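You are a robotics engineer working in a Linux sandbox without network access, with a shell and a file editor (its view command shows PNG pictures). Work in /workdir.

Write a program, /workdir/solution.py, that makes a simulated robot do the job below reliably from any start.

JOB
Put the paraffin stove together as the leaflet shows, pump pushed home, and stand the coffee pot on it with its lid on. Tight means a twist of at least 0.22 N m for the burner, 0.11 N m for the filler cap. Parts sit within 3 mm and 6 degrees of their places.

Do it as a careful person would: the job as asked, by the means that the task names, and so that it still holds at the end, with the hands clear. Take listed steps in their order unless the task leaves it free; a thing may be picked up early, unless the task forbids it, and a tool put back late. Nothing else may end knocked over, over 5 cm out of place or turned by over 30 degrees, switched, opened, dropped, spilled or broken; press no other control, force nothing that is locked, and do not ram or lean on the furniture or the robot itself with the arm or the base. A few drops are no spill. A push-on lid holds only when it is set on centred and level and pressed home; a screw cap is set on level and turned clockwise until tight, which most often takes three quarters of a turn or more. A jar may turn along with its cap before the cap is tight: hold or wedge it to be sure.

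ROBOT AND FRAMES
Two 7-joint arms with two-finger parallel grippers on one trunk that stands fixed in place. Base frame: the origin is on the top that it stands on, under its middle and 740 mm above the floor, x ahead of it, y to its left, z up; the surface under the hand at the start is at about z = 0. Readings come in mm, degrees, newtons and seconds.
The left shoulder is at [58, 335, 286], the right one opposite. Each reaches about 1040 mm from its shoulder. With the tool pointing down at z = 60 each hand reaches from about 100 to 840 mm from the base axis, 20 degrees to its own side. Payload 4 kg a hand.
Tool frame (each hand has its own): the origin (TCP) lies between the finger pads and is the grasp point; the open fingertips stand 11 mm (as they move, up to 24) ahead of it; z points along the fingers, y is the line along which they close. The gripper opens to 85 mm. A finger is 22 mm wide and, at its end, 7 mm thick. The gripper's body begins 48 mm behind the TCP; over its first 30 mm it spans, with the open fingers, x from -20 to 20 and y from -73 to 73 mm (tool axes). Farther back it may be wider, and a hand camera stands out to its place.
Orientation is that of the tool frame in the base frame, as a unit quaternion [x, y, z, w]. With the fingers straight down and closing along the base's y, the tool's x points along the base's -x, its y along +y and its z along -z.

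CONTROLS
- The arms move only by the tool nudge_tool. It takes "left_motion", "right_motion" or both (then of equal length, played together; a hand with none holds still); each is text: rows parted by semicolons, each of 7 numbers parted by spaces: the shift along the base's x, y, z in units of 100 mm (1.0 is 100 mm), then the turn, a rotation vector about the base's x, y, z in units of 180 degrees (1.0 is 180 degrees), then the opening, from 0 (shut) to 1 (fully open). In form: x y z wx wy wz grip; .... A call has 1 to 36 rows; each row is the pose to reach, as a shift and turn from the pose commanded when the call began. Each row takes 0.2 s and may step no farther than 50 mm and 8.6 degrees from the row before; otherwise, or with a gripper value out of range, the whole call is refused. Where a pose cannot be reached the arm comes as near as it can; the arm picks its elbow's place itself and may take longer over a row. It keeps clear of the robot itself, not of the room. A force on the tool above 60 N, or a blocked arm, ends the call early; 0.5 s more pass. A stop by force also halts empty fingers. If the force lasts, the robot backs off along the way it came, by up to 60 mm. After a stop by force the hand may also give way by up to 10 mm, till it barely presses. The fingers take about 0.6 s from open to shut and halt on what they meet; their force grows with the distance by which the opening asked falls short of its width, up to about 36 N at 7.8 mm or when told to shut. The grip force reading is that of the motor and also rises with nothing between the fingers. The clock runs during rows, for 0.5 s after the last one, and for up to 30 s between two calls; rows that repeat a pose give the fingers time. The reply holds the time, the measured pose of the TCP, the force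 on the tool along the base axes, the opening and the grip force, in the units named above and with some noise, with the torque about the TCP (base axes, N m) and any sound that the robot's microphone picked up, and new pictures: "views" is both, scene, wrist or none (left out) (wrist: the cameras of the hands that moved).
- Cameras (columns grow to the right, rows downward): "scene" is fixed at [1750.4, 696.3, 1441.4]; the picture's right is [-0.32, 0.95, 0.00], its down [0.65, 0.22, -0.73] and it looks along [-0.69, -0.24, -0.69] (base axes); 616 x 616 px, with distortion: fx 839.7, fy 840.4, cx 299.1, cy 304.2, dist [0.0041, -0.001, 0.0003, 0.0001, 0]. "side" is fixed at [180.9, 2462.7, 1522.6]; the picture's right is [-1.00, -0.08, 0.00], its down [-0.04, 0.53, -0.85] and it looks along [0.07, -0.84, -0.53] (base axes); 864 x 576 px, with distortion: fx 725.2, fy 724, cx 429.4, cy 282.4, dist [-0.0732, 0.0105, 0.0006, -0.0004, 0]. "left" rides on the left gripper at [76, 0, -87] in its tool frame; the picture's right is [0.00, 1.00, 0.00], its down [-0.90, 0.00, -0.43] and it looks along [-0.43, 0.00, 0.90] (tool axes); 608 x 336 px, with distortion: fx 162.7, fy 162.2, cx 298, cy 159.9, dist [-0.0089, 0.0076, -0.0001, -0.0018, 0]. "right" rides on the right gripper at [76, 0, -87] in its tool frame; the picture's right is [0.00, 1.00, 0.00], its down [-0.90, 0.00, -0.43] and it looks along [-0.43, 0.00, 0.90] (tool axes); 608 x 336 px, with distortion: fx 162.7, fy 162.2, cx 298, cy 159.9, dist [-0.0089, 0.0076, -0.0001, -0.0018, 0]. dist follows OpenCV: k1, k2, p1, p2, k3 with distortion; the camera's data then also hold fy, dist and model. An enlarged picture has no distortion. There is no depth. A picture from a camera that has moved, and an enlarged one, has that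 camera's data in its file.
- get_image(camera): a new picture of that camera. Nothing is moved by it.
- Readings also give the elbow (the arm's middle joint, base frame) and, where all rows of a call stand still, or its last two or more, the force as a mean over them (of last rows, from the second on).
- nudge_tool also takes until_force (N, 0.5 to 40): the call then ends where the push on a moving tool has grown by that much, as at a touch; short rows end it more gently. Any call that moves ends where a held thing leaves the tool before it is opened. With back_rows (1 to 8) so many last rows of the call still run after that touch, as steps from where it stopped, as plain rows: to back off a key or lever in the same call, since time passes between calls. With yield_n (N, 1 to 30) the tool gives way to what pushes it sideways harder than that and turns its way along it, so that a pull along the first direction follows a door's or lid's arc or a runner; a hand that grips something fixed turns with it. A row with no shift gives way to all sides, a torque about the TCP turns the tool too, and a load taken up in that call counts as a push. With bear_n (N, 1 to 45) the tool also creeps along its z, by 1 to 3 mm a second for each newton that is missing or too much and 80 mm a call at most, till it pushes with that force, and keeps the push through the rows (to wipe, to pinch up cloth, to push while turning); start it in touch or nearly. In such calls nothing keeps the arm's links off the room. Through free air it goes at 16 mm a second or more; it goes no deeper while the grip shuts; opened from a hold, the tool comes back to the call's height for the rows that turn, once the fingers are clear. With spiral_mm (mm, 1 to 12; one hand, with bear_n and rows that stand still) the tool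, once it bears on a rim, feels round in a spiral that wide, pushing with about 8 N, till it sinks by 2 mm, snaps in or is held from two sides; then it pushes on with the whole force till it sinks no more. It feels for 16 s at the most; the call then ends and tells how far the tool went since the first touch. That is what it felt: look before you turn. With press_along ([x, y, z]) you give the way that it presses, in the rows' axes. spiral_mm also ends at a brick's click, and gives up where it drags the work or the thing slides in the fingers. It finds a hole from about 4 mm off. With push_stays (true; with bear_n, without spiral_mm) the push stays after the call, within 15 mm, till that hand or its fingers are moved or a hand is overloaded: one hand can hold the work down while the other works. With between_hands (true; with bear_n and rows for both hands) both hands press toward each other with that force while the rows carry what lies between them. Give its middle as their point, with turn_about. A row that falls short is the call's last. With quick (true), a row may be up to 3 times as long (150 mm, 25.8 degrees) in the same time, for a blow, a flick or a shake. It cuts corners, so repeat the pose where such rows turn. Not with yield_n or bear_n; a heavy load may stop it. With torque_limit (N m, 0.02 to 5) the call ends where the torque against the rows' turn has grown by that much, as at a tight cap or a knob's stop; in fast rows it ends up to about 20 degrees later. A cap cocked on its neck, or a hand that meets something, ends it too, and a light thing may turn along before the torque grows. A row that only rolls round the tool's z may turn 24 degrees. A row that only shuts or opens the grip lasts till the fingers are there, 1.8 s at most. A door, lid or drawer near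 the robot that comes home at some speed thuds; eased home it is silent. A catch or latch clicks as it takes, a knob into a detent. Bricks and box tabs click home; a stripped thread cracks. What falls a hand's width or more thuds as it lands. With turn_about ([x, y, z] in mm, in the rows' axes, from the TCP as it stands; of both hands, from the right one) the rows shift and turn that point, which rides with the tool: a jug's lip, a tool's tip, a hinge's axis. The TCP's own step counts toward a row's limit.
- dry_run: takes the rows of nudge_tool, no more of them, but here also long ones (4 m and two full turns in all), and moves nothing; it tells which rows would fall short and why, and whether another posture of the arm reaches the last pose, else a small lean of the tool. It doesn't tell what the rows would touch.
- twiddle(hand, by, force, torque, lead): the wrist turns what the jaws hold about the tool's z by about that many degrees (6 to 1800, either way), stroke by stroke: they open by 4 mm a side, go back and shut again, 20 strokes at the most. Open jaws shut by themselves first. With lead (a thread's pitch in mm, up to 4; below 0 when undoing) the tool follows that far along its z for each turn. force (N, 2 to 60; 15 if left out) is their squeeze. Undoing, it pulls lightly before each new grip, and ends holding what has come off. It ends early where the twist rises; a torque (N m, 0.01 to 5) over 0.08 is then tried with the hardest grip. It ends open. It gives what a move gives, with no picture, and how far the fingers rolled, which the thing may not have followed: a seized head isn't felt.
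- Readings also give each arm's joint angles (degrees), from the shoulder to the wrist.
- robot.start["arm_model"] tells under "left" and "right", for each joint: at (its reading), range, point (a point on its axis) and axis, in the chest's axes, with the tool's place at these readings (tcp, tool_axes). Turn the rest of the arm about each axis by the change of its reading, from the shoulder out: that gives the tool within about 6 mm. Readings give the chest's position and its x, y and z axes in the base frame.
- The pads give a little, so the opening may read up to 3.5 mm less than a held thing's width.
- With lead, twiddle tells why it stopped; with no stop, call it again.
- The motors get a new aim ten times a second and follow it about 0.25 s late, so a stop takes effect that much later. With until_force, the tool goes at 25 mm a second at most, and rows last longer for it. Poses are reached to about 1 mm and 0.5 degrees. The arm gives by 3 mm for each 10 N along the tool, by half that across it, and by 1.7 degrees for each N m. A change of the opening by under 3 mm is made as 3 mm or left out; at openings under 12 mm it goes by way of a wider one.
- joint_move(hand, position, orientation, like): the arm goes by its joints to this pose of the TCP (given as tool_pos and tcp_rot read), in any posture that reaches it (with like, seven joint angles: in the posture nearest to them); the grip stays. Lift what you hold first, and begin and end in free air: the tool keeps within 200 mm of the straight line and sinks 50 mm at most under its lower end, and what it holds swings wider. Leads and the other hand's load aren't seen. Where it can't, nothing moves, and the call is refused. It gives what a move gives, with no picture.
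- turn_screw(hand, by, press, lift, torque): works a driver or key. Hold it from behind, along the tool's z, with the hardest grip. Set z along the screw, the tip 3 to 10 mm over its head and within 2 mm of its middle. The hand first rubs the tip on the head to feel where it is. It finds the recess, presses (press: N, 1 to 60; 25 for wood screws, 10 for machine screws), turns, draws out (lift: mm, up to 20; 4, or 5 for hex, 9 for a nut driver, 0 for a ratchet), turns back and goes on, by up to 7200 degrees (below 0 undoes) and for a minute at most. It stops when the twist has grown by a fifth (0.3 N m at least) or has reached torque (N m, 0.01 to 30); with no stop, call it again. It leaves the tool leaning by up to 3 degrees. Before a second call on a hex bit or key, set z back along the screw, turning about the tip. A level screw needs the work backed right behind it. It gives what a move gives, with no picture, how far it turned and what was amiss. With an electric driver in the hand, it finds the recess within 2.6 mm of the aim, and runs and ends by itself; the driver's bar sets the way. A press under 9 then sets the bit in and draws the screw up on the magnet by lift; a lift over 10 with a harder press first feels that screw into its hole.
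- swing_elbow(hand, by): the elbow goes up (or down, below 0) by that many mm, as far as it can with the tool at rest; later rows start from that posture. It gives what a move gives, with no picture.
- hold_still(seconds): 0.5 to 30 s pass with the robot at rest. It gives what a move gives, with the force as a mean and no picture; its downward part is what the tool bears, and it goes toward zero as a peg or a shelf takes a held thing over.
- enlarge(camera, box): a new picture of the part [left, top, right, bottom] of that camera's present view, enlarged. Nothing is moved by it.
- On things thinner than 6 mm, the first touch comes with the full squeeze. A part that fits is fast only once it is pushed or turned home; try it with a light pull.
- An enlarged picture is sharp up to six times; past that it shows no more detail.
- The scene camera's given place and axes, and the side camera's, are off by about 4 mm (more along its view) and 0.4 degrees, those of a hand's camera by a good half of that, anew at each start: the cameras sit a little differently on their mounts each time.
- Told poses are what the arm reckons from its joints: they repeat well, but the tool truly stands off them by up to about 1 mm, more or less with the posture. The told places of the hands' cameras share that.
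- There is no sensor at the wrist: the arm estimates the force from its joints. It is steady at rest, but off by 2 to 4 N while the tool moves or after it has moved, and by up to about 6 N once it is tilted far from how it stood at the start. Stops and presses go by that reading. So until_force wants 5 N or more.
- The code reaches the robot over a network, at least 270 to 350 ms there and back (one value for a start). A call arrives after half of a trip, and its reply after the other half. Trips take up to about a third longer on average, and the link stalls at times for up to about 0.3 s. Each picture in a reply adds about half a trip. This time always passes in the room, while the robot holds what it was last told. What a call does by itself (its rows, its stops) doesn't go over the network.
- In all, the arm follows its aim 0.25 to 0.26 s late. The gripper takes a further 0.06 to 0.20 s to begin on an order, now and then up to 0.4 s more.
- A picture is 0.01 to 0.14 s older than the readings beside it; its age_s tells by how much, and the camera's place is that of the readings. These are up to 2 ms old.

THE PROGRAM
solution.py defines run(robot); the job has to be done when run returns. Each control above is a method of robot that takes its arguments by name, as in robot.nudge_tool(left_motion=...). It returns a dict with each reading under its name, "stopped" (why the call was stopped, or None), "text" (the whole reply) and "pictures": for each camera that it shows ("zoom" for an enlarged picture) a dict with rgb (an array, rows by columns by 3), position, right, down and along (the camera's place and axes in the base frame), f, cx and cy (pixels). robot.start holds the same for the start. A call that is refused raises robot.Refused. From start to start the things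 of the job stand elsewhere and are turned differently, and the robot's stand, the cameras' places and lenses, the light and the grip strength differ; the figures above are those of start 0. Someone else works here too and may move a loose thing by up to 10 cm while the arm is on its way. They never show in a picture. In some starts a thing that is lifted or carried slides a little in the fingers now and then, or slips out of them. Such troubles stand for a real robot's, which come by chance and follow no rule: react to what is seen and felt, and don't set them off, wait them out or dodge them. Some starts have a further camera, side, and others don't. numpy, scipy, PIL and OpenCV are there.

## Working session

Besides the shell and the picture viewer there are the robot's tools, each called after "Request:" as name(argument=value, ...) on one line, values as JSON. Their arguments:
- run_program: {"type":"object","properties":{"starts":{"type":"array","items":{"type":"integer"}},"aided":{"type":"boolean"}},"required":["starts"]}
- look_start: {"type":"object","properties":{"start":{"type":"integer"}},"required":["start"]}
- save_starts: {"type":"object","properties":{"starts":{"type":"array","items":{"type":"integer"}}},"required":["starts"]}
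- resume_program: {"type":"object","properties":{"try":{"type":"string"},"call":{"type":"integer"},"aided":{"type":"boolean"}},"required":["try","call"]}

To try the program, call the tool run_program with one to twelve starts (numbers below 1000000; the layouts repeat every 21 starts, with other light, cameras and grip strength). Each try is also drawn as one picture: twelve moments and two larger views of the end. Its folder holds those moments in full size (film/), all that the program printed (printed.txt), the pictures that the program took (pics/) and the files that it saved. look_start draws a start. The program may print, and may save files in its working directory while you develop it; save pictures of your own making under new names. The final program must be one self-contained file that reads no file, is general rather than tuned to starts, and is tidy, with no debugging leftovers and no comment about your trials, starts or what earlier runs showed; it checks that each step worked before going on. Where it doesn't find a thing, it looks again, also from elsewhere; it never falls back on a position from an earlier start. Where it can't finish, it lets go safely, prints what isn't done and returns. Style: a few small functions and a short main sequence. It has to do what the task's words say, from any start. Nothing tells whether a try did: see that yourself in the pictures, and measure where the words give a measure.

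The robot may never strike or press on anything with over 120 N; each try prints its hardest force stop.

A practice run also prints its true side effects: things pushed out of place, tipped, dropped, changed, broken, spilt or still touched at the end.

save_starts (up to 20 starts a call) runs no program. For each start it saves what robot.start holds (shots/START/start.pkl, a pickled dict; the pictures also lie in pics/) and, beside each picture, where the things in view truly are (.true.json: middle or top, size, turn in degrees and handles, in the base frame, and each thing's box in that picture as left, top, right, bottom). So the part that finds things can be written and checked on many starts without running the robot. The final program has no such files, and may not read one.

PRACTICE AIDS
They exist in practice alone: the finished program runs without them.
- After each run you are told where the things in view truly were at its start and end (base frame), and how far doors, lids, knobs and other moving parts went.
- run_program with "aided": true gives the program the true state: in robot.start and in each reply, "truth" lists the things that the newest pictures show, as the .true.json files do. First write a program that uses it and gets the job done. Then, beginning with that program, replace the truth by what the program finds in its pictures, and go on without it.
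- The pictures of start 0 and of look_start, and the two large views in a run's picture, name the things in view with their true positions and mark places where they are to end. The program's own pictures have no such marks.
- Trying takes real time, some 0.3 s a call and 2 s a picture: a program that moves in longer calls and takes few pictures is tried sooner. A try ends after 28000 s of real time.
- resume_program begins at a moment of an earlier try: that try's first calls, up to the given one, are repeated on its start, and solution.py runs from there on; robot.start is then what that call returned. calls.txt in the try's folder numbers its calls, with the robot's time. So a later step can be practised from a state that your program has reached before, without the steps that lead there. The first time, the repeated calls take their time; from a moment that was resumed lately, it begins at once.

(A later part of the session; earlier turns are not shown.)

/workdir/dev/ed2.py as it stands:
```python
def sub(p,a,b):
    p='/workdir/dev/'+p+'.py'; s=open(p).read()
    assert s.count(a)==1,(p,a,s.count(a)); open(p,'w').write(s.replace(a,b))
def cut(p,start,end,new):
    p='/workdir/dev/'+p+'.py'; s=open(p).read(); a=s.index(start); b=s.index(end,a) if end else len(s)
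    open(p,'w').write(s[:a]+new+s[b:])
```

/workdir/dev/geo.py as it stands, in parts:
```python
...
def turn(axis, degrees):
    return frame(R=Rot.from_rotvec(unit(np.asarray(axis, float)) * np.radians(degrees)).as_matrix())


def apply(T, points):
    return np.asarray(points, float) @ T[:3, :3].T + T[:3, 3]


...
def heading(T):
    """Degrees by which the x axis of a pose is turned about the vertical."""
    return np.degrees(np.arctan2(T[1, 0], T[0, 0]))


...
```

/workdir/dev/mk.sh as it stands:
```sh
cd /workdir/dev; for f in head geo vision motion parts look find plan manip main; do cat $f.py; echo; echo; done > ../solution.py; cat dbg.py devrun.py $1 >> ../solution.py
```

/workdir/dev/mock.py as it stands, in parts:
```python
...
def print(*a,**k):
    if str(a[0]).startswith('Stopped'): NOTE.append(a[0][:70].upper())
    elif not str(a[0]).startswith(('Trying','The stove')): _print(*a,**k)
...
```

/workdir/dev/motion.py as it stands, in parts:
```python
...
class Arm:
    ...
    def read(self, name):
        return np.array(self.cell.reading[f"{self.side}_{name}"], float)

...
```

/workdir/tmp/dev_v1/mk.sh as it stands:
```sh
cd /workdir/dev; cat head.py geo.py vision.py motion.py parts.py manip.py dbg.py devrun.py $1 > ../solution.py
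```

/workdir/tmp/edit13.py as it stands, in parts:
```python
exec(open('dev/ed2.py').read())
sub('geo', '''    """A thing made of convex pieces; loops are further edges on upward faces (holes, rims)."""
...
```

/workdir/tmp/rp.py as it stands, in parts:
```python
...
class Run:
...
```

```bash
cd /workdir; diff -r dev tmp/dev_bak12 | head -60
```

```text
diff -r dev/geo.py tmp/dev_bak12/geo.py
109,110c109
<     """A thing made of convex pieces; loops are further edges on upward faces (holes, rims).
<     Shaky pieces take up room and hide things, but their edges are not relied on."""
---
>     """A thing made of convex pieces; loops are further edges on upward faces (holes, rims)."""
112,115c111,113
<     def __init__(self, firm, loops=(), step=1.5, symmetric=False, shaky=()):
<         self.firm, self.shaky, self.pieces, self.loops, edges = list(firm), list(shaky), [*firm, *shaky], list(loops), []
<         self.planes = [np.unique(ConvexHull(corners).equations.round(4), axis=0) for corners in self.pieces]
<         for corners in firm:
---
>     def __init__(self, pieces, loops=(), step=1.5, symmetric=False):
>         self.pieces, self.loops, self.planes, edges = list(pieces), list(loops), [], []
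>         for corners in pieces:
116a115
>             self.planes.append(np.unique(hull.equations.round(4), axis=0))
133c132
<         self.corners = np.vstack(self.pieces)
---
>         self.corners = np.vstack(pieces)
148,153c147,148
<         return Shape(self.firm + [apply(pose, piece) for pose in poses for piece in other.pieces],
<                      self.loops + [apply(pose, loop) for pose in poses for loop in other.loops], shaky=self.shaky)
< 
<     def carrying(self, other, pose):
<         """This shape together with another one that may sway about that pose."""
<         return Shape(self.firm, self.loops, shaky=self.shaky + [apply(pose, piece) for piece in other.pieces])
---
>         return Shape(self.pieces + [apply(pose, piece) for pose in poses for piece in other.pieces],
>                      self.loops + [apply(pose, loop) for pose in poses for loop in other.loops])
diff -r dev/look.py tmp/dev_bak12/look.py
94,95c94
<         for reach, play in ((6, 0.7), (2, 0.3)):
<             refine(base.shape, base.pose, among_things(cell, base, pair), np.zeros(6), reach, mount=pair[0].mount, play=play)
---
>         refine(base.shape, base.pose, among_things(cell, base, pair), np.zeros(6), mount=pair[0].mount, play=0.7)
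diff -r dev/manip.py tmp/dev_bak12/manip.py
291c291
<         base.shape = base.shape.carrying(thing.shape, inv(base.pose) @ thing.pose) if step.kind == "leg" else base.shape.joined(thing.shape, step.seat)
---
>         base.shape = base.shape.joined(thing.shape, inv(base.pose) @ thing.pose if step.kind == "leg" else step.seat)
```

```bash
cd /workdir; python3 - <<'EOF'
exec(open('dev/ed2.py').read())
sub('look', "((6, 0.7), (2, 0.3))", "((5, 0.5), (2, 0.2))")
EOF
cat > tmp/rp5.py <<'EOF'
exec(open('/workdir/tmp/rp.py').read())
E={221:(.5,0),223:(-.7,0),224:(-.8,.3),226:(-.4,.2),229:(.5,.4),231:(1.4,1.0),232:(-1.3,-.2),235:(-1.5,.1),239:(-.5,1.4)}
for s,e in E.items():
    R=Run(f'035_start{s}'); h=heading(R.fits[-3]['pose']); print(s,round(h),apply(turn(Z,-h),[*e,0]).round(1))
EOF
python3 tmp/rp5.py; ls runs/035_start221 | grep -v fit | head; sh dev/mk.sh none.py; OMP_NUM_THREADS=1 timeout 550 python3 dev/mock.py 19 2>&1 | tail -5
```

```text
221 -110 [-0.2  0.5  0. ]
223 -19 [-0.7 -0.2  0. ]
224 -44 [-0.8 -0.3  0. ]
226 89 [0.2 0.4 0. ]
229 -109 [-0.5  0.3  0. ]
231 -133 [-1.7  0.4  0. ]
232 1 [-1.3 -0.2  0. ]
235 0 [-1.5  0.1  0. ]
239 -44 [-1.3  0.7  0. ]
calls.txt
film
film.png
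log.txt
pics
printed.txt
solution.py
19 47s 256 T7.2 |pum L2.7 |fil R3.5 |spi L0.5 |bur L7.8 |sma R1.4 |lar R0.7 |leg R4.3 |leg R1.7 |leg R0.9 |rin L0.6 |pot R0.7 |lid L0.5
```

Request:
run_program(starts=[254,255,257,258,259,261,262,264,267])

```text
start 254: the program ran to its end; ended at 2452 s after 970 calls; force stops 0; side effects: none; picture: runs/036_start254/film.png
truly, at the start (base frame, mm): stove tank middle [567.0, 166.0, 52.0], turned 159.0 degrees; pump plunger middle [706.0, 330.0, 20.0], turned 156.0 degrees; spirit cup middle [277.0, 362.0, 7.0], turned -116.0 degrees; small burner cap middle [691.0, 517.0, 10.0], turned -154.0 degrees; large burner cap middle [507.0, 357.0, 14.0], turned -104.0 degrees; stove leg middle [294.0, 245.0, 99.0], turned -42.0 degrees; stove leg middle [261.0, 207.0, 99.0], turned -42.0 degrees; stove leg middle [227.0, 170.0, 99.0], turned -42.0 degrees; pot ring middle [195.0, -97.0, 5.0], turned -18.0 degrees; copper coffee pot middle [672.0, 657.0, 46.0], turned 59.0 degrees; coffee pot lid middle [545.0, 491.0, 21.0], turned 120.0 degrees; filler cap middle [266.0, 68.0, 9.0], turned -48.0 degrees; burner middle [161.0, 84.0, 20.0], turned -41.0 degrees; burner peg middle [361.0, 71.0, 12.0], turned 45.0 degrees; stove leaflet middle [360.0, 670.0, 133.0], turned 37.0 degrees; leg stand middle [265.0, 204.0, 23.0], turned 48.0 degrees
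truly, at the end (base frame, mm): stove tank middle [519.0, 119.0, 52.0], turned 46.0 degrees; pump plunger middle [574.0, 174.0, 38.0], turned 140.0 degrees; spirit cup middle [522.0, 121.0, 97.0], turned -57.0 degrees; small burner cap middle [521.0, 120.0, 147.0], turned -77.0 degrees; large burner cap middle [521.0, 120.0, 151.0], turned 61.0 degrees; stove leg middle [584.0, 105.0, 102.0], turned -14.0 degrees; stove leg middle [476.0, 74.0, 102.0], turned -134.0 degrees; stove leg middle [505.0, 183.0, 102.0], turned 106.0 degrees; pot ring middle [522.0, 121.0, 181.0], turned 60.0 degrees; copper coffee pot middle [521.0, 121.0, 232.0], turned 46.0 degrees; coffee pot lid middle [522.0, 121.0, 287.0], turned 2.0 degrees; filler cap middle [537.0, 71.0, 87.0], turned 77.0 degrees; burner middle [521.0, 120.0, 122.0], turned 52.0 degrees
Trying again: the pot is not seen in the middle of its place.
Trying again: the ring is not seen in the middle of its place.
The stove is put together and the pot stands on it with its lid on.

start 255: the program ran to its end; ended at 2419 s after 967 calls; force stops 0; side effects: none; picture: runs/036_start255/film.png
truly, at the start (base frame, mm): stove tank middle [405.0, 116.0, 52.0], turned 56.0 degrees; pump plunger middle [571.0, 292.0, 20.0], turned 136.0 degrees; spirit cup middle [605.0, 91.0, 7.0], turned 93.0 degrees; small burner cap middle [418.0, 340.0, 10.0], turned -95.0 degrees; large burner cap middle [297.0, 333.0, 14.0], turned 124.0 degrees; stove leg middle [114.0, 182.0, 99.0], turned -38.0 degrees; stove leg middle [83.0, 143.0, 99.0], turned -38.0 degrees; stove leg middle [52.0, 104.0, 99.0], turned -38.0 degrees; pot ring middle [135.0, -187.0, 5.0], turned -132.0 degrees; copper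 coffee pot middle [696.0, 487.0, 46.0], turned 7.0 degrees; coffee pot lid middle [448.0, 433.0, 21.0], turned 30.0 degrees; filler cap middle [6.0, 201.0, 9.0], turned -111.0 degrees; burner middle [153.0, -5.0, 20.0], turned -77.0 degrees; stove leaflet middle [270.0, 541.0, 133.0], turned 50.0 degrees; burner peg middle [290.0, 0.0, 12.0], turned 45.0 degrees; pump rest middle [569.0, 292.0, 11.0], turned 46.0 degrees
truly, at the end (base frame, mm): stove tank middle [417.0, 119.0, 52.0], turned 0.0 degrees; pump plunger middle [494.0, 119.0, 38.0], turned -90.0 degrees; spirit cup middle [420.0, 118.0, 97.0], turned 31.0 degrees; small burner cap middle [420.0, 119.0, 147.0], turned -122.0 degrees; large burner cap middle [420.0, 119.0, 151.0], turned 67.0 degrees; stove leg middle [453.0, 63.0, 102.0], turned -60.0 degrees; stove leg middle [355.0, 119.0, 102.0], turned -180.0 degrees; stove leg middle [452.0, 174.0, 102.0], turned 60.0 degrees; pot ring middle [420.0, 119.0, 181.0], turned -88.0 degrees; copper coffee pot middle [421.0, 119.0, 232.0], turned 0.0 degrees; coffee pot lid middle [421.0, 119.0, 287.0], turned -150.0 degrees; filler cap middle [396.0, 73.0, 87.0], turned 25.0 degrees; burner middle [420.0, 119.0, 122.0], turned 24.0 degrees
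Trying again: the filler cap is not where it was.
Trying again: the pot is not seen in the middle of its place.
The stove is put together and the pot stands on it with its lid on.

start 257: the program ran to its end; ended at 1888 s after 751 calls; force stops 0; side effects: none; picture: runs/036_start257/film.png
truly, at the start (base frame, mm): stove tank middle [373.0, 171.0, 52.0], turned -142.0 degrees; pump plunger middle [206.0, 34.0, 20.0], turned -63.0 degrees; spirit cup middle [426.0, 11.0, 7.0], turned 35.0 degrees; small burner cap middle [80.0, 159.0, 10.0], turned 108.0 degrees; large burner cap middle [185.0, 134.0, 14.0], turned -105.0 degrees; stove leg middle [566.0, 199.0, 99.0], turned 130.0 degrees; stove leg middle [604.0, 231.0, 99.0], turned 130.0 degrees; stove leg middle [643.0, 263.0, 99.0], turned 130.0 degrees; pot ring middle [681.0, 469.0, 5.0], turned -111.0 degrees; copper coffee pot middle [86.0, -143.0, 46.0], turned 139.0 degrees; coffee pot lid middle [238.0, -95.0, 21.0], turned 48.0 degrees; filler cap middle [546.0, 60.0, 9.0], turned 98.0 degrees; burner middle [753.0, 361.0, 20.0], turned -121.0 degrees; stove leaflet middle [443.0, -227.0, 133.0], turned -140.0 degrees; pump rest middle [208.0, 34.0, 11.0], turned -154.0 degrees; burner peg middle [417.0, 354.0, 12.0], turned -135.0 degrees
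truly, at the end (base frame, mm): stove tank middle [372.0, 171.0, 52.0], turned -142.0 degrees; pump plunger middle [310.0, 124.0, 38.0], turned -52.0 degrees; spirit cup middle [370.0, 170.0, 97.0], turned 165.0 degrees; small burner cap middle [369.0, 170.0, 147.0], turned -102.0 degrees; large burner cap middle [369.0, 169.0, 151.0], turned 146.0 degrees; stove leg middle [310.0, 194.0, 102.0], turned 158.0 degrees; stove leg middle [421.0, 209.0, 102.0], turned 38.0 degrees; stove leg middle [379.0, 106.0, 102.0], turned -82.0 degrees; pot ring middle [371.0, 169.0, 181.0], turned -118.0 degrees; copper coffee pot middle [370.0, 170.0, 232.0], turned -142.0 degrees; coffee pot lid middle [371.0, 169.0, 287.0], turned 25.0 degrees; filler cap middle [360.0, 221.0, 87.0], turned 149.0 degrees; burner middle [369.0, 169.0, 122.0], turned -84.0 degrees
The stove is put together and the pot stands on it with its lid on.

start 258: the program ran to its end; ended at 2114 s after 789 calls; force stops 0; side effects: none; picture: runs/036_start258/film.png
truly, at the start (base frame, mm): stove tank middle [432.0, 141.0, 52.0], turned 143.0 degrees; pump plunger middle [97.0, 87.0, 20.0], turned -73.0 degrees; spirit cup middle [280.0, 80.0, 7.0], turned -147.0 degrees; small burner cap middle [157.0, 29.0, 10.0], turned 173.0 degrees; large burner cap middle [166.0, 240.0, 14.0], turned 50.0 degrees; stove leg middle [624.0, 224.0, 99.0], turned 164.0 degrees; stove leg middle [637.0, 273.0, 99.0], turned 164.0 degrees; stove leg middle [651.0, 321.0, 99.0], turned 164.0 degrees; pot ring middle [538.0, 510.0, 5.0], turned 86.0 degrees; copper coffee pot middle [145.0, -145.0, 46.0], turned -61.0 degrees; coffee pot lid middle [282.0, -68.0, 21.0], turned -131.0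 degrees; filler cap middle [231.0, 342.0, 9.0], turned 48.0 degrees; burner middle [291.0, 312.0, 20.0], turned 174.0 degrees; stove leaflet middle [498.0, -194.0, 133.0], turned -137.0 degrees; burner peg middle [417.0, 354.0, 12.0], turned -135.0 degrees; leg stand middle [632.0, 274.0, 23.0], turned -106.0 degrees
truly, at the end (base frame, mm): stove tank middle [432.0, 141.0, 52.0], turned 143.0 degrees; pump plunger middle [370.0, 188.0, 38.0], turned 53.0 degrees; spirit cup middle [430.0, 143.0, 97.0], turned -126.0 degrees; small burner cap middle [431.0, 143.0, 147.0], turned -134.0 degrees; large burner cap middle [430.0, 143.0, 151.0], turned -148.0 degrees; stove leg middle [438.0, 207.0, 102.0], turned 83.0 degrees; stove leg middle [482.0, 104.0, 102.0], turned -37.0 degrees; stove leg middle [371.0, 117.0, 102.0], turned -157.0 degrees; pot ring middle [431.0, 142.0, 181.0], turned 19.0 degrees; copper coffee pot middle [430.0, 142.0, 232.0], turned 143.0 degrees; coffee pot lid middle [431.0, 142.0, 287.0], turned -2.0 degrees; filler cap middle [477.0, 165.0, 87.0], turned 121.0 degrees; burner middle [430.0, 143.0, 122.0], turned -133.0 degrees
The stove is put together and the pot stands on it with its lid on.

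start 259: the program ran to its end; ended at 2503 s after 963 calls; force stops 0; side effects: none; picture: runs/036_start259/film.png
truly, at the start (base frame, mm): stove tank middle [377.0, 35.0, 52.0], turned -1.0 degrees; pump plunger middle [176.0, -182.0, 20.0], turned 31.0 degrees; spirit cup middle [202.0, -58.0, 7.0], turned 49.0 degrees; small burner cap middle [375.0, -110.0, 10.0], turned -164.0 degrees; large burner cap middle [159.0, 117.0, 14.0], turned 35.0 degrees; stove leg middle [485.0, 250.0, 99.0], turned -149.0 degrees; stove leg middle [459.0, 293.0, 99.0], turned -149.0 degrees; stove leg middle [433.0, 336.0, 99.0], turned -149.0 degrees; pot ring middle [344.0, 561.0, 5.0], turned -151.0 degrees; copper coffee pot middle [451.0, -338.0, 46.0], turned 104.0 degrees; coffee pot lid middle [488.0, -142.0, 21.0], turned 65.0 degrees; filler cap middle [219.0, 168.0, 9.0], turned 162.0 degrees; burner middle [201.0, 418.0, 20.0], turned 121.0 degrees; stove leaflet middle [684.0, -111.0, 133.0], turned -90.0 degrees; leg stand middle [454.0, 290.0, 23.0], turned -59.0 degrees; burner peg middle [245.0, 245.0, 12.0], turned -90.0 degrees
truly, at the end (base frame, mm): stove tank middle [376.0, 35.0, 52.0], turned -2.0 degrees; pump plunger middle [453.0, 33.0, 38.0], turned 88.0 degrees; spirit cup middle [379.0, 34.0, 97.0], turned 97.0 degrees; small burner cap middle [379.0, 35.0, 147.0], turned -174.0 degrees; large burner cap middle [379.0, 35.0, 151.0], turned -13.0 degrees; stove leg middle [409.0, -22.0, 102.0], turned -62.0 degrees; stove leg middle [314.0, 37.0, 102.0], turned 178.0 degrees; stove leg middle [413.0, 89.0, 102.0], turned 58.0 degrees; pot ring middle [379.0, 35.0, 181.0], turned 42.0 degrees; copper coffee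 pot middle [378.0, 35.0, 232.0], turned -2.0 degrees; coffee pot lid middle [379.0, 36.0, 287.0], turned -119.0 degrees; filler cap middle [354.0, -10.0, 87.0], turned -95.0 degrees; burner middle [379.0, 35.0, 122.0], turned 52.0 degrees
Trying again: the filler cap is not where it was.
Trying again: the spirit cup slipped out of the fingers.
Trying again: the burner has slid in the fingers.
Trying again: the left hand missed the burner.
Trying again: the small cap slipped out of the fingers.
The stove is put together and the pot stands on it with its lid on.

start 261: the program ran to its end; ended at 2138 s after 880 calls; force stops 0; side effects: none; picture: runs/036_start261/film.png
truly, at the start (base frame, mm): stove tank middle [447.0, -33.0, 52.0], turned -16.0 degrees; pump plunger middle [717.0, -103.0, 20.0], turned 90.0 degrees; spirit cup middle [817.0, -153.0, 7.0], turned -34.0 degrees; small burner cap middle [613.0, -239.0, 10.0], turned 127.0 degrees; large burner cap middle [611.0, -113.0, 14.0], turned 152.0 degrees; stove leg middle [416.0, 171.0, 99.0], turned -91.0 degrees; stove leg middle [366.0, 172.0, 99.0], turned -91.0 degrees; stove leg middle [316.0, 173.0, 99.0], turned -91.0 degrees; pot ring middle [60.0, -152.0, 5.0], turned -88.0 degrees; copper coffee pot middle [872.0, 91.0, 46.0], turned 171.0 degrees; coffee pot lid middle [658.0, 106.0, 21.0], turned 14.0 degrees; filler cap middle [225.0, 8.0, 9.0], turned -127.0 degrees; burner middle [554.0, -180.0, 20.0], turned 93.0 degrees; leg stand middle [366.0, 166.0, 23.0], turned -1.0 degrees; stove leaflet middle [684.0, 294.0, 133.0], turned -1.0 degrees; burner peg middle [305.0, -105.0, 12.0], turned 0.0 degrees
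truly, at the end (base frame, mm): stove tank middle [446.0, -31.0, 52.0], turned -17.0 degrees; pump plunger middle [519.0, -54.0, 38.0], turned -107.0 degrees; spirit cup middle [449.0, -32.0, 97.0], turned -16.0 degrees; small burner cap middle [448.0, -32.0, 147.0], turned 111.0 degrees; large burner cap middle [448.0, -32.0, 151.0], turned 146.0 degrees; stove leg middle [463.0, -95.0, 102.0], turned -77.0 degrees; stove leg middle [387.0, -13.0, 102.0], turned 163.0 degrees; stove leg middle [495.0, 12.0, 102.0], turned 43.0 degrees; pot ring middle [448.0, -33.0, 181.0], turned -119.0 degrees; copper coffee pot middle [448.0, -33.0, 232.0], turned -17.0 degrees; coffee pot lid middle [448.0, -33.0, 287.0], turned -19.0 degrees; filler cap middle [412.0, -69.0, 87.0], turned -101.0 degrees; burner middle [448.0, -32.0, 122.0], turned 108.0 degrees
Trying again: the spirit cup is not where it was.
Trying again: the ring is not seen in the middle of its place.
The stove is put together and the pot stands on it with its lid on.

start 262: the program ran to its end; ended at 2477 s after 968 calls; force stops 0; side effects: none; picture: runs/036_start262/film.png
truly, at the start (base frame, mm): stove tank middle [410.0, 107.0, 52.0], turned -85.0 degrees; pump plunger middle [184.0, -180.0, 20.0], turned 16.0 degrees; spirit cup middle [253.0, 17.0, 7.0], turned -162.0 degrees; small burner cap middle [141.0, -5.0, 10.0], turned -123.0 degrees; large burner cap middle [200.0, -58.0, 14.0], turned -108.0 degrees; stove leg middle [479.0, 295.0, 99.0], turned -157.0 degrees; stove leg middle [459.0, 341.0, 99.0], turned -157.0 degrees; stove leg middle [439.0, 387.0, 99.0], turned -157.0 degrees; pot ring middle [231.0, 432.0, 5.0], turned -37.0 degrees; copper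 coffee pot middle [311.0, -362.0, 46.0], turned 90.0 degrees; coffee pot lid middle [377.0, -109.0, 21.0], turned -33.0 degrees; filler cap middle [282.0, 119.0, 9.0], turned -172.0 degrees; burner middle [232.0, 437.0, 21.0], turned 45.0 degrees; leg stand middle [454.0, 339.0, 23.0], turned -67.0 degrees; stove leaflet middle [666.0, -80.0, 133.0], turned -91.0 degrees; pump rest middle [184.0, -179.0, 11.0], turned -75.0 degrees
truly, at the end (base frame, mm): stove tank middle [408.0, 107.0, 52.0], turned -86.0 degrees; pump plunger middle [413.0, 30.0, 38.0], turned 4.0 degrees; spirit cup middle [408.0, 103.0, 97.0], turned -155.0 degrees; large burner cap middle [408.0, 104.0, 151.0], turned -104.0 degrees; stove leg middle [355.0, 68.0, 102.0], turned -146.0 degrees; stove leg middle [403.0, 168.0, 102.0], turned 94.0 degrees; stove leg middle [466.0, 76.0, 102.0], turned -26.0 degrees; pot ring middle [408.0, 104.0, 181.0], turned 42.0 degrees; copper coffee pot middle [408.0, 104.0, 232.0], turned -85.0 degrees; coffee pot lid middle [409.0, 104.0, 287.0], turned -14.0 degrees; filler cap middle [360.0, 125.0, 87.0], turned 94.0 degrees; burner middle [408.0, 104.0, 122.0], turned -103.0 degrees
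Trying again: the burner is not where it was.
The stove is put together and the pot stands on it with its lid on.

start 264: the program ran to its end; ended at 2505 s after 1106 calls; force stops 0; side effects: none; picture: runs/036_start264/film.png
truly, at the start (base frame, mm): stove tank middle [464.0, -3.0, 52.0], turned -98.0 degrees; pump plunger middle [684.0, -231.0, 20.0], turned 85.0 degrees; spirit cup middle [640.0, -121.0, 7.0], turned 157.0 degrees; small burner cap middle [445.0, -201.0, 10.0], turned -49.0 degrees; large burner cap middle [548.0, 147.0, 14.0], turned 110.0 degrees; stove leg middle [252.0, 76.0, 99.0], turned -70.0 degrees; stove leg middle [205.0, 59.0, 99.0], turned -70.0 degrees; stove leg middle [158.0, 41.0, 99.0], turned -70.0 degrees; pot ring middle [169.0, -161.0, 5.0], turned -82.0 degrees; copper coffee pot middle [960.0, -34.0, 46.0], turned 94.0 degrees; coffee pot lid middle [668.0, 59.0, 21.0], turned 121.0 degrees; filler cap middle [402.0, 269.0, 9.0], turned -135.0 degrees; burner middle [148.0, -175.0, 23.0], turned -77.0 degrees; pump rest middle [683.0, -230.0, 11.0], turned -6.0 degrees; leg stand middle [207.0, 53.0, 23.0], turned 20.0 degrees; burner peg middle [305.0, -105.0, 12.0], turned 0.0 degrees
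truly, at the end (base frame, mm): stove tank middle [464.0, -3.0, 52.0], turned -98.0 degrees; pump plunger middle [454.0, -79.0, 38.0], turned -8.0 degrees; spirit cup middle [465.0, -5.0, 97.0], turned 151.0 degrees; small burner cap middle [464.0, -5.0, 147.0], turned -28.0 degrees; large burner cap middle [464.0, -5.0, 151.0], turned 53.0 degrees; stove leg middle [405.0, -30.0, 102.0], turned -158.0 degrees; stove leg middle [473.0, 58.0, 102.0], turned 82.0 degrees; stove leg middle [515.0, -45.0, 102.0], turned -38.0 degrees; pot ring middle [464.0, -5.0, 181.0], turned -31.0 degrees; copper coffee pot middle [464.0, -6.0, 232.0], turned -97.0 degrees; coffee pot lid middle [464.0, -6.0, 287.0], turned 113.0 degrees; filler cap middle [422.0, 25.0, 87.0], turned -33.0 degrees; burner middle [464.0, -5.0, 122.0], turned -35.0 degrees
Trying again: the burner is not where it was.
Trying again: the ring is not seen in the middle of its place.
Trying again: the pot is not where it was.
Trying again: the pot is not where it was.
The stove is put together and the pot stands on it with its lid on.

start 267: the program ran to its end; ended at 2160 s after 861 calls; force stops 0; side effects: none; picture: runs/036_start267/film.png
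truly, at the start (base frame, mm): stove tank middle [333.0, 310.0, 52.0], turned -95.0 degrees; pump plunger middle [273.0, 22.0, 20.0], turned -4.0 degrees; spirit cup middle [119.0, 198.0, 7.0], turned 103.0 degrees; small burner cap middle [260.0, 116.0, 10.0], turned -5.0 degrees; large burner cap middle [355.0, 79.0, 14.0], turned 75.0 degrees; stove leg middle [475.0, 469.0, 99.0], turned -179.0 degrees; stove leg middle [475.0, 519.0, 99.0], turned -179.0 degrees; stove leg middle [474.0, 569.0, 99.0], turned -179.0 degrees; pot ring middle [239.0, 634.0, 5.0], turned -83.0 degrees; copper coffee pot middle [425.0, -213.0, 46.0], turned 58.0 degrees; coffee pot lid middle [466.0, -14.0, 21.0], turned 136.0 degrees; filler cap middle [375.0, 453.0, 9.0], turned -9.0 degrees; burner middle [468.0, 395.0, 20.0], turned 151.0 degrees; leg stand middle [469.0, 519.0, 23.0], turned -89.0 degrees; pump rest middle [274.0, 23.0, 11.0], turned -95.0 degrees; stove leaflet middle [673.0, 119.0, 133.0], turned -93.0 degrees
truly, at the end (base frame, mm): stove tank middle [442.0, 222.0, 52.0], turned -135.0 degrees; pump plunger middle [387.0, 167.0, 38.0], turned -45.0 degrees; spirit cup middle [441.0, 219.0, 97.0], turned 73.0 degrees; small burner cap middle [441.0, 219.0, 147.0], turned 133.0 degrees; large burner cap middle [440.0, 220.0, 151.0], turned 106.0 degrees; stove leg middle [378.0, 236.0, 102.0], turned 165.0 degrees; stove leg middle [486.0, 265.0, 102.0], turned 45.0 degrees; stove leg middle [458.0, 157.0, 102.0], turned -75.0 degrees; pot ring middle [442.0, 218.0, 181.0], turned -37.0 degrees; copper coffee pot middle [441.0, 218.0, 232.0], turned -135.0 degrees; coffee pot lid middle [441.0, 219.0, 287.0], turned 64.0 degrees; filler cap middle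 [425.0, 269.0, 87.0], turned 44.0 degrees; burner middle [440.0, 220.0, 122.0], turned 56.0 degrees
Trying again: the large cap doesn't sit in its place.
The stove is put together and the pot stands on it with its lid on.
```

```bash
cd /workdir; cp solution.py tmp/solution_036.py; for s in 254 255 261 264 267; do echo "--- $s"; grep -E "^== (ring|pot|lid|large)|FAILED|###### review" runs/036_start$s/log.txt | cut -c1-150; done
```

```text
--- 254
== large cap off 0.2 (limit 2.5) z -0.3 mm 0.5 deg [-0.29  0.01 -0.33] ypr [ 0.29  0.37 -0.34] world [-0.2 -0.1 -0.3] base [521.91 120.66   0.75] ypr 
== ring off 0.6 (limit 3.0) z 0.0 mm 0.2 deg [ 0.59 -0.26  0.01] ypr [ 0.31 -0.08 -0.17] world [0.6 0.2 0. ] base [521.93 121.08   0.33] ypr [45.64  0
###### review
== ring off 1.2 (limit 1.4) z -0.3 mm 0.3 deg [ 1.16  0.4  -0.28] ypr [ 0.62 -0.16 -0.21] world [ 0.5  1.1 -0.3] base [521.9  119.85   0.47] ypr [45.8
== pot off 0.4 (limit 3.0) z 1.4 mm 0.8 deg [ 0.12 -0.86  1.43] ypr [ 0.51 -0.28 -0.57] world [ 0.2 -0.4  1.4] base [522.08 119.76  -0.  ] ypr [46.  0
###### review
== ring off 2.0 (limit 2.3) z 0.0 mm 0.4 deg [1.88 0.76 0.03] ypr [ 0.38 -0.45  0.04] world [0.7 1.9 0. ] base [522.06 120.03   0.88] ypr [46.  0. -0.
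== pot off 0.3 (limit 1.7) z 1.1 mm 0.6 deg [ 0.31 -0.48  1.08] ypr [ 0.52 -0.23 -0.31] world [ 0.3 -0.1  1.1] base [522.14 120.03   0.82] ypr [46.03 
== lid off 0.7 (limit 3.0) z -0.9 mm 0.4 deg [-0.3  -0.67 -0.87] ypr [ 0.02 -0.26 -0.24] world [ 0.2 -0.7 -0.9] base [522.42 119.17 187.16] ypr [46.33
###### review
== ring off 1.9 (limit 2.3) z 0.0 mm 0.2 deg [1.88 0.45 0.01] ypr [-0.36 -0.15 -0.06] world [1.  1.7 0. ] base [521.85 120.59  -0.12] ypr [45.73  0.  
== pot off 1.2 (limit 2.3) z 1.3 mm 0.5 deg [-0.24 -0.92  1.33] ypr [-0.1  -0.43  0.15] world [ 0.3 -1.1  1.3] base [521.77 120.66  -0.39] ypr [45.77 
!!!! FAILED the pot is not seen in the middle of its place
###### review
== ring off 1.9 (limit 1.4) z -0.1 mm 0.1 deg [ 1.86  0.45 -0.09] ypr [-0.33 -0.09 -0.1 ] world [ 1.   1.6 -0.1] base [521.98 120.6   -0.15] ypr [45.7
!!!! FAILED the ring is not seen in the middle of its place
== ring off 0.7 (limit 3.0) z -0.1 mm 0.5 deg [ 0.22 -0.68 -0.13] ypr [ 1.2  -0.29 -0.41] world [ 0.6 -0.3 -0.1] base [521.75 119.58   1.54] ypr [45.8
###### review
== ring off 0.3 (limit 1.7) z 0.0 mm 0.3 deg [ 0.22 -0.23  0.05] ypr [-0.13 -0.28 -0.1 ] world [ 0.3 -0.   0. ] base [521.87 120.81   0.04] ypr [45.75
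== pot off 0.6 (limit 3.0) z 0.7 mm 0.2 deg [-0.71  0.28  0.73] ypr [-0.1   0.13  0.18] world [-0.5 -0.3  0.7] base [522.2  120.51   0.41] ypr [45.65 
###### review
== ring off 0.5 (limit 2.6) z -0.4 mm 0.2 deg [ 0.51  0.06 -0.4 ] ypr [ 0.04 -0.15 -0.17] world [ 0.3  0.4 -0.4] base [522.05 119.78   0.47] ypr [45.9
== pot off 0.7 (limit 2.0) z 0.6 mm 0.2 deg [0.01 0.6  0.59] ypr [-0.12 -0.13 -0.06] world [-0.5  0.4  0.6] base [522.08 119.75   0.32] ypr [45.92  0.
== lid off 0.4 (limit 3.0) z -0.8 mm 0.2 deg [ 0.39 -0.21 -0.78] ypr [-0.43 -0.08 -0.19] world [ 0.4  0.2 -0.8] base [521.48 120.18 186.97] ypr [45.68
###### review
== ring off 0.5 (limit 2.6) z -0.1 mm 0.0 deg [ 0.44  0.16 -0.15] ypr [-0.07 -0.04 -0.  ] world [ 0.2  0.4 -0.1] base [521.86 120.6   -0.11] ypr [45.7
== pot off 0.5 (limit 2.6) z 0.9 mm 0.8 deg [0.02 0.35 0.95] ypr [-0.65 -0.44 -0.1 ] world [-0.5  0.1  0.9] base [521.77 120.67  -0.43] ypr [45.8  0. 
== lid off 0.6 (limit 2.5) z -0.6 mm 0.3 deg [ 0.55 -0.41 -0.58] ypr [ 0.06 -0.25  0.04] world [ 0.6  0.  -0.6] base [521.37 120.45 187.12] ypr [45.5 
--- 255
!!!! FAILED the filler cap is not where it was
== large cap off 0.1 (limit 2.5) z -0.3 mm 0.5 deg [ 0.05 -0.11 -0.28] ypr [-0.09  0.03 -0.48] world [ 0.1  0.  -0.3] base [420.56 118.99   0.2 ] ypr 
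== ring off 0.2 (limit 3.0) z 0.5 mm 0.5 deg [-0.22 -0.02  0.46] ypr [ 0.04 -0.36 -0.32] world [-0.2  0.   0.5] base [420.   118.72   0.95] ypr [0.41 
###### review
== ring off 0.2 (limit 1.4) z 0.0 mm 0.3 deg [-0.04 -0.16  0.04] ypr [ 0.07 -0.34 -0.02] world [-0.1 -0.2  0. ] base [420.44 118.96   0.35] ypr [0.26 
== pot off 1.0 (limit 3.0) z 2.1 mm 0.5 deg [-0.92  0.52  2.07] ypr [ 0.05 -0.12  0.45] world [-1.   0.2  2.1] base [419.68 120.38  -2.03] ypr [-0.1  
###### review
== ring off 0.4 (limit 2.3) z 0.5 mm 0.5 deg [-0.32  0.23  0.47] ypr [ 0.15 -0.45  0.06] world [-0.4  0.2  0.5] base [420.31 118.89   0.07] ypr [0.2 0
== pot off 2.3 (limit 1.7) z 1.8 mm 0.6 deg [-1.49  1.18  1.79] ypr [ 0.24 -0.44 -0.32] world [-1.8  1.4  1.8] base [420.48 118.79  -0.12] ypr [0.27 0
!!!! FAILED the pot is not seen in the middle of its place
###### review
== ring off 0.4 (limit 1.4) z 0.4 mm 0.5 deg [-0.28  0.19  0.36] ypr [ 0.2  -0.51  0.09] world [-0.3  0.2  0.4] base [420.32 119.03   0.34] ypr [0.26 
== pot off 1.1 (limit 3.0) z 1.9 mm 0.4 deg [1.22 0.19 1.86] ypr [ 0.14 -0.1   0.37] world [ 1.1 -0.1  1.9] base [419.73 120.19  -1.83] ypr [-0.1  0. 
###### review
== ring off 0.5 (limit 2.3) z 0.3 mm 0.7 deg [0.49 0.22 0.34] ypr [ 0.4  -0.72 -0.  ] world [0.4 0.2 0.3] base [420.11 118.74   0.26] ypr [0.4 0.  0. 
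== pot off 1.4 (limit 2.0) z 1.8 mm 0.3 deg [0.66 1.04 1.84] ypr [-0.21  0.12 -0.12] world [0.7 1.1 1.8] base [420.1  118.72  -0.11] ypr [0.45 0.   0.
== lid off 0.2 (limit 3.0) z -1.0 mm 0.1 deg [ 0.15  0.1  -0.97] ypr [0.68 0.07 0.04] world [ 0.2  0.1 -1. ] base [421.15 119.43 186.89] ypr [ 0.04 -0
###### review
== ring off 0.2 (limit 2.3) z 0.1 mm 0.1 deg [-0.01 -0.22  0.12] ypr [-0.04  0.02 -0.08] world [-0.  -0.2  0.1] base [420.54 119.35  -0.57] ypr [0.18 
== pot off 0.6 (limit 2.6) z 1.0 mm 0.2 deg [0.36 0.4  0.98] ypr [-0.14 -0.04 -0.07] world [0.3 0.5 1. ] base [420.48 119.45  -0.74] ypr [0.21 0.   0.
== lid off 0.6 (limit 2.5) z -0.4 mm 0.2 deg [ 0.45 -0.36 -0.41] ypr [-0.31 -0.1   0.15] world [ 0.4 -0.4 -0.4] base [420.65 119.87 185.96] ypr [ 0.04
--- 261
!!!! FAILED the spirit cup is not where it was
== large cap off 0.1 (limit 2.5) z -0.1 mm 0.2 deg [-0.1  -0.05 -0.07] ypr [-0.55  0.1  -0.21] world [-0.1  0.  -0.1] base [448.74 -32.34  -0.53] ypr 
== ring off 1.3 (limit 3.0) z 0.3 mm 0.3 deg [1.19 0.48 0.3 ] ypr [ 0.02 -0.35 -0.04] world [1.3 0.1 0.3] base [448.32 -32.18   0.24] ypr [-17.16   0.
###### review
== ring off 1.6 (limit 1.4) z 0.7 mm 0.4 deg [1.36 0.85 0.69] ypr [ 0.39 -0.32 -0.24] world [1.5 0.4 0.7] base [448.81 -32.38  -0.37] ypr [-16.88   0.
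!!!! FAILED the ring is not seen in the middle of its place
== ring off 0.4 (limit 3.0) z -0.1 mm 0.5 deg [ 0.19 -0.41 -0.06] ypr [ 0.13 -0.54 -0.07] world [ 0.  -0.4 -0.1] base [447.96 -32.27   0.2 ] ypr [-16.
###### review
== ring off 0.6 (limit 1.7) z 0.3 mm 0.2 deg [-0.24 -0.61  0.33] ypr [-0.21 -0.12 -0.15] world [-0.4 -0.5  0.3] base [448.57 -32.63  -0.4 ] ypr [-16.8
== pot off 0.4 (limit 3.0) z 2.2 mm 0.4 deg [ 0.07 -0.53  2.25] ypr [ 0.02  0.26 -0.32] world [ 0.2 -0.3  2.2] base [448.31 -32.65  -1.08] ypr [-16.71
###### review
== ring off 0.7 (limit 2.6) z 0.3 mm 0.2 deg [-0.23 -0.62  0.31] ypr [-0.27 -0.16 -0.04] world [-0.4 -0.5  0.3] base [448.67 -32.45  -0.3 ] ypr [-16.8
== pot off 0.8 (limit 1.7) z 1.4 mm 0.7 deg [ 0.38 -0.91  1.44] ypr [ 0.6  -0.37 -0.18] world [-0.1 -0.8  1.4] base [448.64 -32.55  -0.42] ypr [-16.8 
== lid off 0.8 (limit 3.0) z -1.0 mm 0.4 deg [ 0.01  0.78 -1.  ] ypr [ 0.05 -0.36  0.06] world [ 0.1  0.8 -1. ] base [448.16 -33.69 186.7 ] ypr [-16.5
###### review
== ring off 0.7 (limit 2.6) z 0.6 mm 0.3 deg [-0.17 -0.73  0.59] ypr [-0.14 -0.17 -0.26] world [-0.4 -0.6  0.6] base [448.62 -32.46  -0.46] ypr [-16.8
== pot off 1.3 (limit 2.3) z 1.3 mm 1.9 deg [0.02 0.23 1.3 ] ypr [-0.42  0.34  1.85] world [-0.1 -1.3  1.3] base [448.63 -32.44  -0.45] ypr [-16.88   
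== lid off 0.8 (limit 2.5) z -0.6 mm 0.4 deg [ 0.19  0.69 -0.63] ypr [-0.16 -0.36 -0.18] world [ 0.3  0.7 -0.6] base [448.49 -33.49 186.09] ypr [-16.3
--- 264
!!!! FAILED the burner is not where it was
== large cap off 0.1 (limit 2.5) z 0.0 mm 0.3 deg [-0.13  0.07  0.04] ypr [-0.03  0.28  0.05] world [0.1 0.  0. ] base [465.02  -5.88  -0.62] ypr [-97
== ring off 0.9 (limit 3.0) z -0.9 mm 0.7 deg [-0.03  0.86 -0.88] ypr [-0.89  0.49 -0.5 ] world [ 0.9 -0.1 -0.9] base [465.18  -6.62   1.63] ypr [-98.
###### review
== ring off 1.6 (limit 1.4) z -0.0 mm 0.2 deg [ 0.71  1.39 -0.05] ypr [-0.41 -0.01  0.16] world [ 1.3 -0.9 -0. ] base [464.27  -6.18   0.71] ypr [-97.
!!!! FAILED the ring is not seen in the middle of its place
== ring off 0.3 (limit 3.0) z 0.5 mm 0.4 deg [-0.25  0.21  0.47] ypr [0.06 0.37 0.18] world [0.2 0.2 0.5] base [465.14  -5.85   1.08] ypr [-97.4   -0.
###### review
== ring off 0.8 (limit 1.7) z 0.2 mm 0.1 deg [-0.78  0.13  0.16] ypr [-0.04  0.    0.12] world [0.2 0.8 0.2] base [464.35  -6.22   0.58] ypr [-97.73  
!!!! FAILED the pot is not where it was
###### review
== ring off 0.6 (limit 1.7) z 0.2 mm 0.3 deg [-0.61  0.04  0.2 ] ypr [ 0.28 -0.1   0.28] world [0.1 0.6 0.2] base [464.01  -6.07   1.16] ypr [-97.61  
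!!!! FAILED the pot is not where it was
###### review
== ring off 0.8 (limit 1.7) z -0.0 mm 0.2 deg [-0.75  0.12 -0.04] ypr [ 0.25 -0.04  0.22] world [ 0.2  0.7 -0. ] base [464.61  -6.31   1.46] ypr [-97.
== pot off 0.2 (limit 3.0) z 2.3 mm 0.2 deg [-0.13  0.12  2.34] ypr [ 0.13 -0.03  0.08] world [0.1 0.1 2.3] base [465.65  -6.84  -1.32] ypr [-97.48  -
###### review
== ring off 0.7 (limit 2.6) z 0.4 mm 0.1 deg [-0.63  0.32  0.37] ypr [ 0.03 -0.1   0.04] world [0.4 0.6 0.4] base [464.39  -6.25  -1.09] ypr [-97.79  
== pot off 0.5 (limit 1.7) z 1.6 mm 0.3 deg [-0.03  0.57  1.59] ypr [ 0.23 -0.18  0.17] world [0.5 0.1 1.6] base [464.37  -6.29  -1.04] ypr [-97.76  -
== lid off 0.5 (limit 3.0) z -0.4 mm 0.3 deg [ 0.05 -0.38 -0.43] ypr [-0.45 -0.02  0.27] world [-0.5  0.  -0.4] base [465.13  -5.98 185.72] ypr [-97.2
###### review
== ring off 0.6 (limit 2.6) z 0.3 mm 0.3 deg [-0.48  0.26  0.3 ] ypr [-0.03 -0.32  0.02] world [0.3 0.5 0.3] base [464.67  -5.97  -1.44] ypr [-97.71  
== pot off 0.5 (limit 2.3) z 1.6 mm 0.6 deg [0.57 0.67 1.61] ypr [ 0.06 -0.28  0.48] world [ 0.2 -0.4  1.6] base [464.62  -6.05  -1.39] ypr [-97.73  -
== lid off 0.5 (limit 2.5) z -0.4 mm 0.3 deg [ 0.43 -0.26 -0.43] ypr [-0.18 -0.17  0.25] world [-0.4 -0.3 -0.4] base [465.13  -6.17 185.3 ] ypr [-97.2
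--- 267
== large cap off 1.3 (limit 2.5) z 2.2 mm 5.4 deg [-0.17  0.04  2.23] ypr [-0.35  1.04  5.28] world [-0.9  0.8  2.2] base [440.24 218.77   0.42] ypr [
!!!! FAILED the large cap doesn't sit in its place
== large cap off 0.1 (limit 2.5) z 0.0 mm 0.3 deg [ 0.04 -0.17  0.03] ypr [ 0.15 -0.14 -0.22] world [-0.1  0.1  0. ] base [440.1  218.76   0.32] ypr [
== ring off 0.9 (limit 3.0) z -0.4 mm 0.3 deg [-0.89  0.38 -0.38] ypr [ 0.29  0.28 -0.08] world [ 0.9  0.3 -0.4] base [440.43 218.51   0.98] ypr [-135
###### review
== ring off 0.8 (limit 1.4) z 0.3 mm 0.1 deg [0.18 0.76 0.27] ypr [-0.9   0.05 -0.08] world [ 0.4 -0.7  0.3] base [440.86 219.45   0.71] ypr [-135.1  
== pot off 2.0 (limit 3.0) z 1.7 mm 0.4 deg [-0.29  1.78  1.7 ] ypr [-0.23  0.29 -0.25] world [ 1.4 -1.4  1.7] base [439.46 220.1   -0.49] ypr [-134.9
###### review
== ring off 2.0 (limit 2.3) z 0.6 mm 0.2 deg [0.13 2.   0.58] ypr [-0.7  -0.21  0.  ] world [ 1.3 -1.5  0.6] base [440.68 219.63   0.62] ypr [-134.95 
== pot off 1.1 (limit 1.7) z 1.0 mm 0.3 deg [0.45 1.09 0.97] ypr [-0.24 -0.15  0.08] world [ 0.5 -1.   1. ] base [440.71 219.57   0.72] ypr [-134.99  
== lid off 0.3 (limit 3.0) z -0.7 mm 0.1 deg [-0.35 -0.02 -0.71] ypr [-0.22  0.06  0.07] world [ 0.2  0.3 -0.7] base [440.83 218.05 187.02] ypr [-135.
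###### review
== ring off 1.8 (limit 2.3) z -0.2 mm 0.6 deg [-0.09  1.81 -0.25] ypr [-0.9  -0.36  0.42] world [ 1.3 -1.2 -0.2] base [440.01 219.26  -0.81] ypr [-134
== pot off 0.9 (limit 2.3) z 0.8 mm 0.7 deg [-0.25  1.35  0.75] ypr [-0.38  0.12  0.54] world [ 0.8 -0.5  0.8] base [439.96 219.25  -0.96] ypr [-134.7
== lid off 0.2 (limit 2.5) z -0.2 mm 0.2 deg [ 0.07  0.15 -0.22] ypr [-0.07  0.22  0.06] world [-0.  -0.2 -0.2] base [440.89 218.8  186.18] ypr [-135.
```

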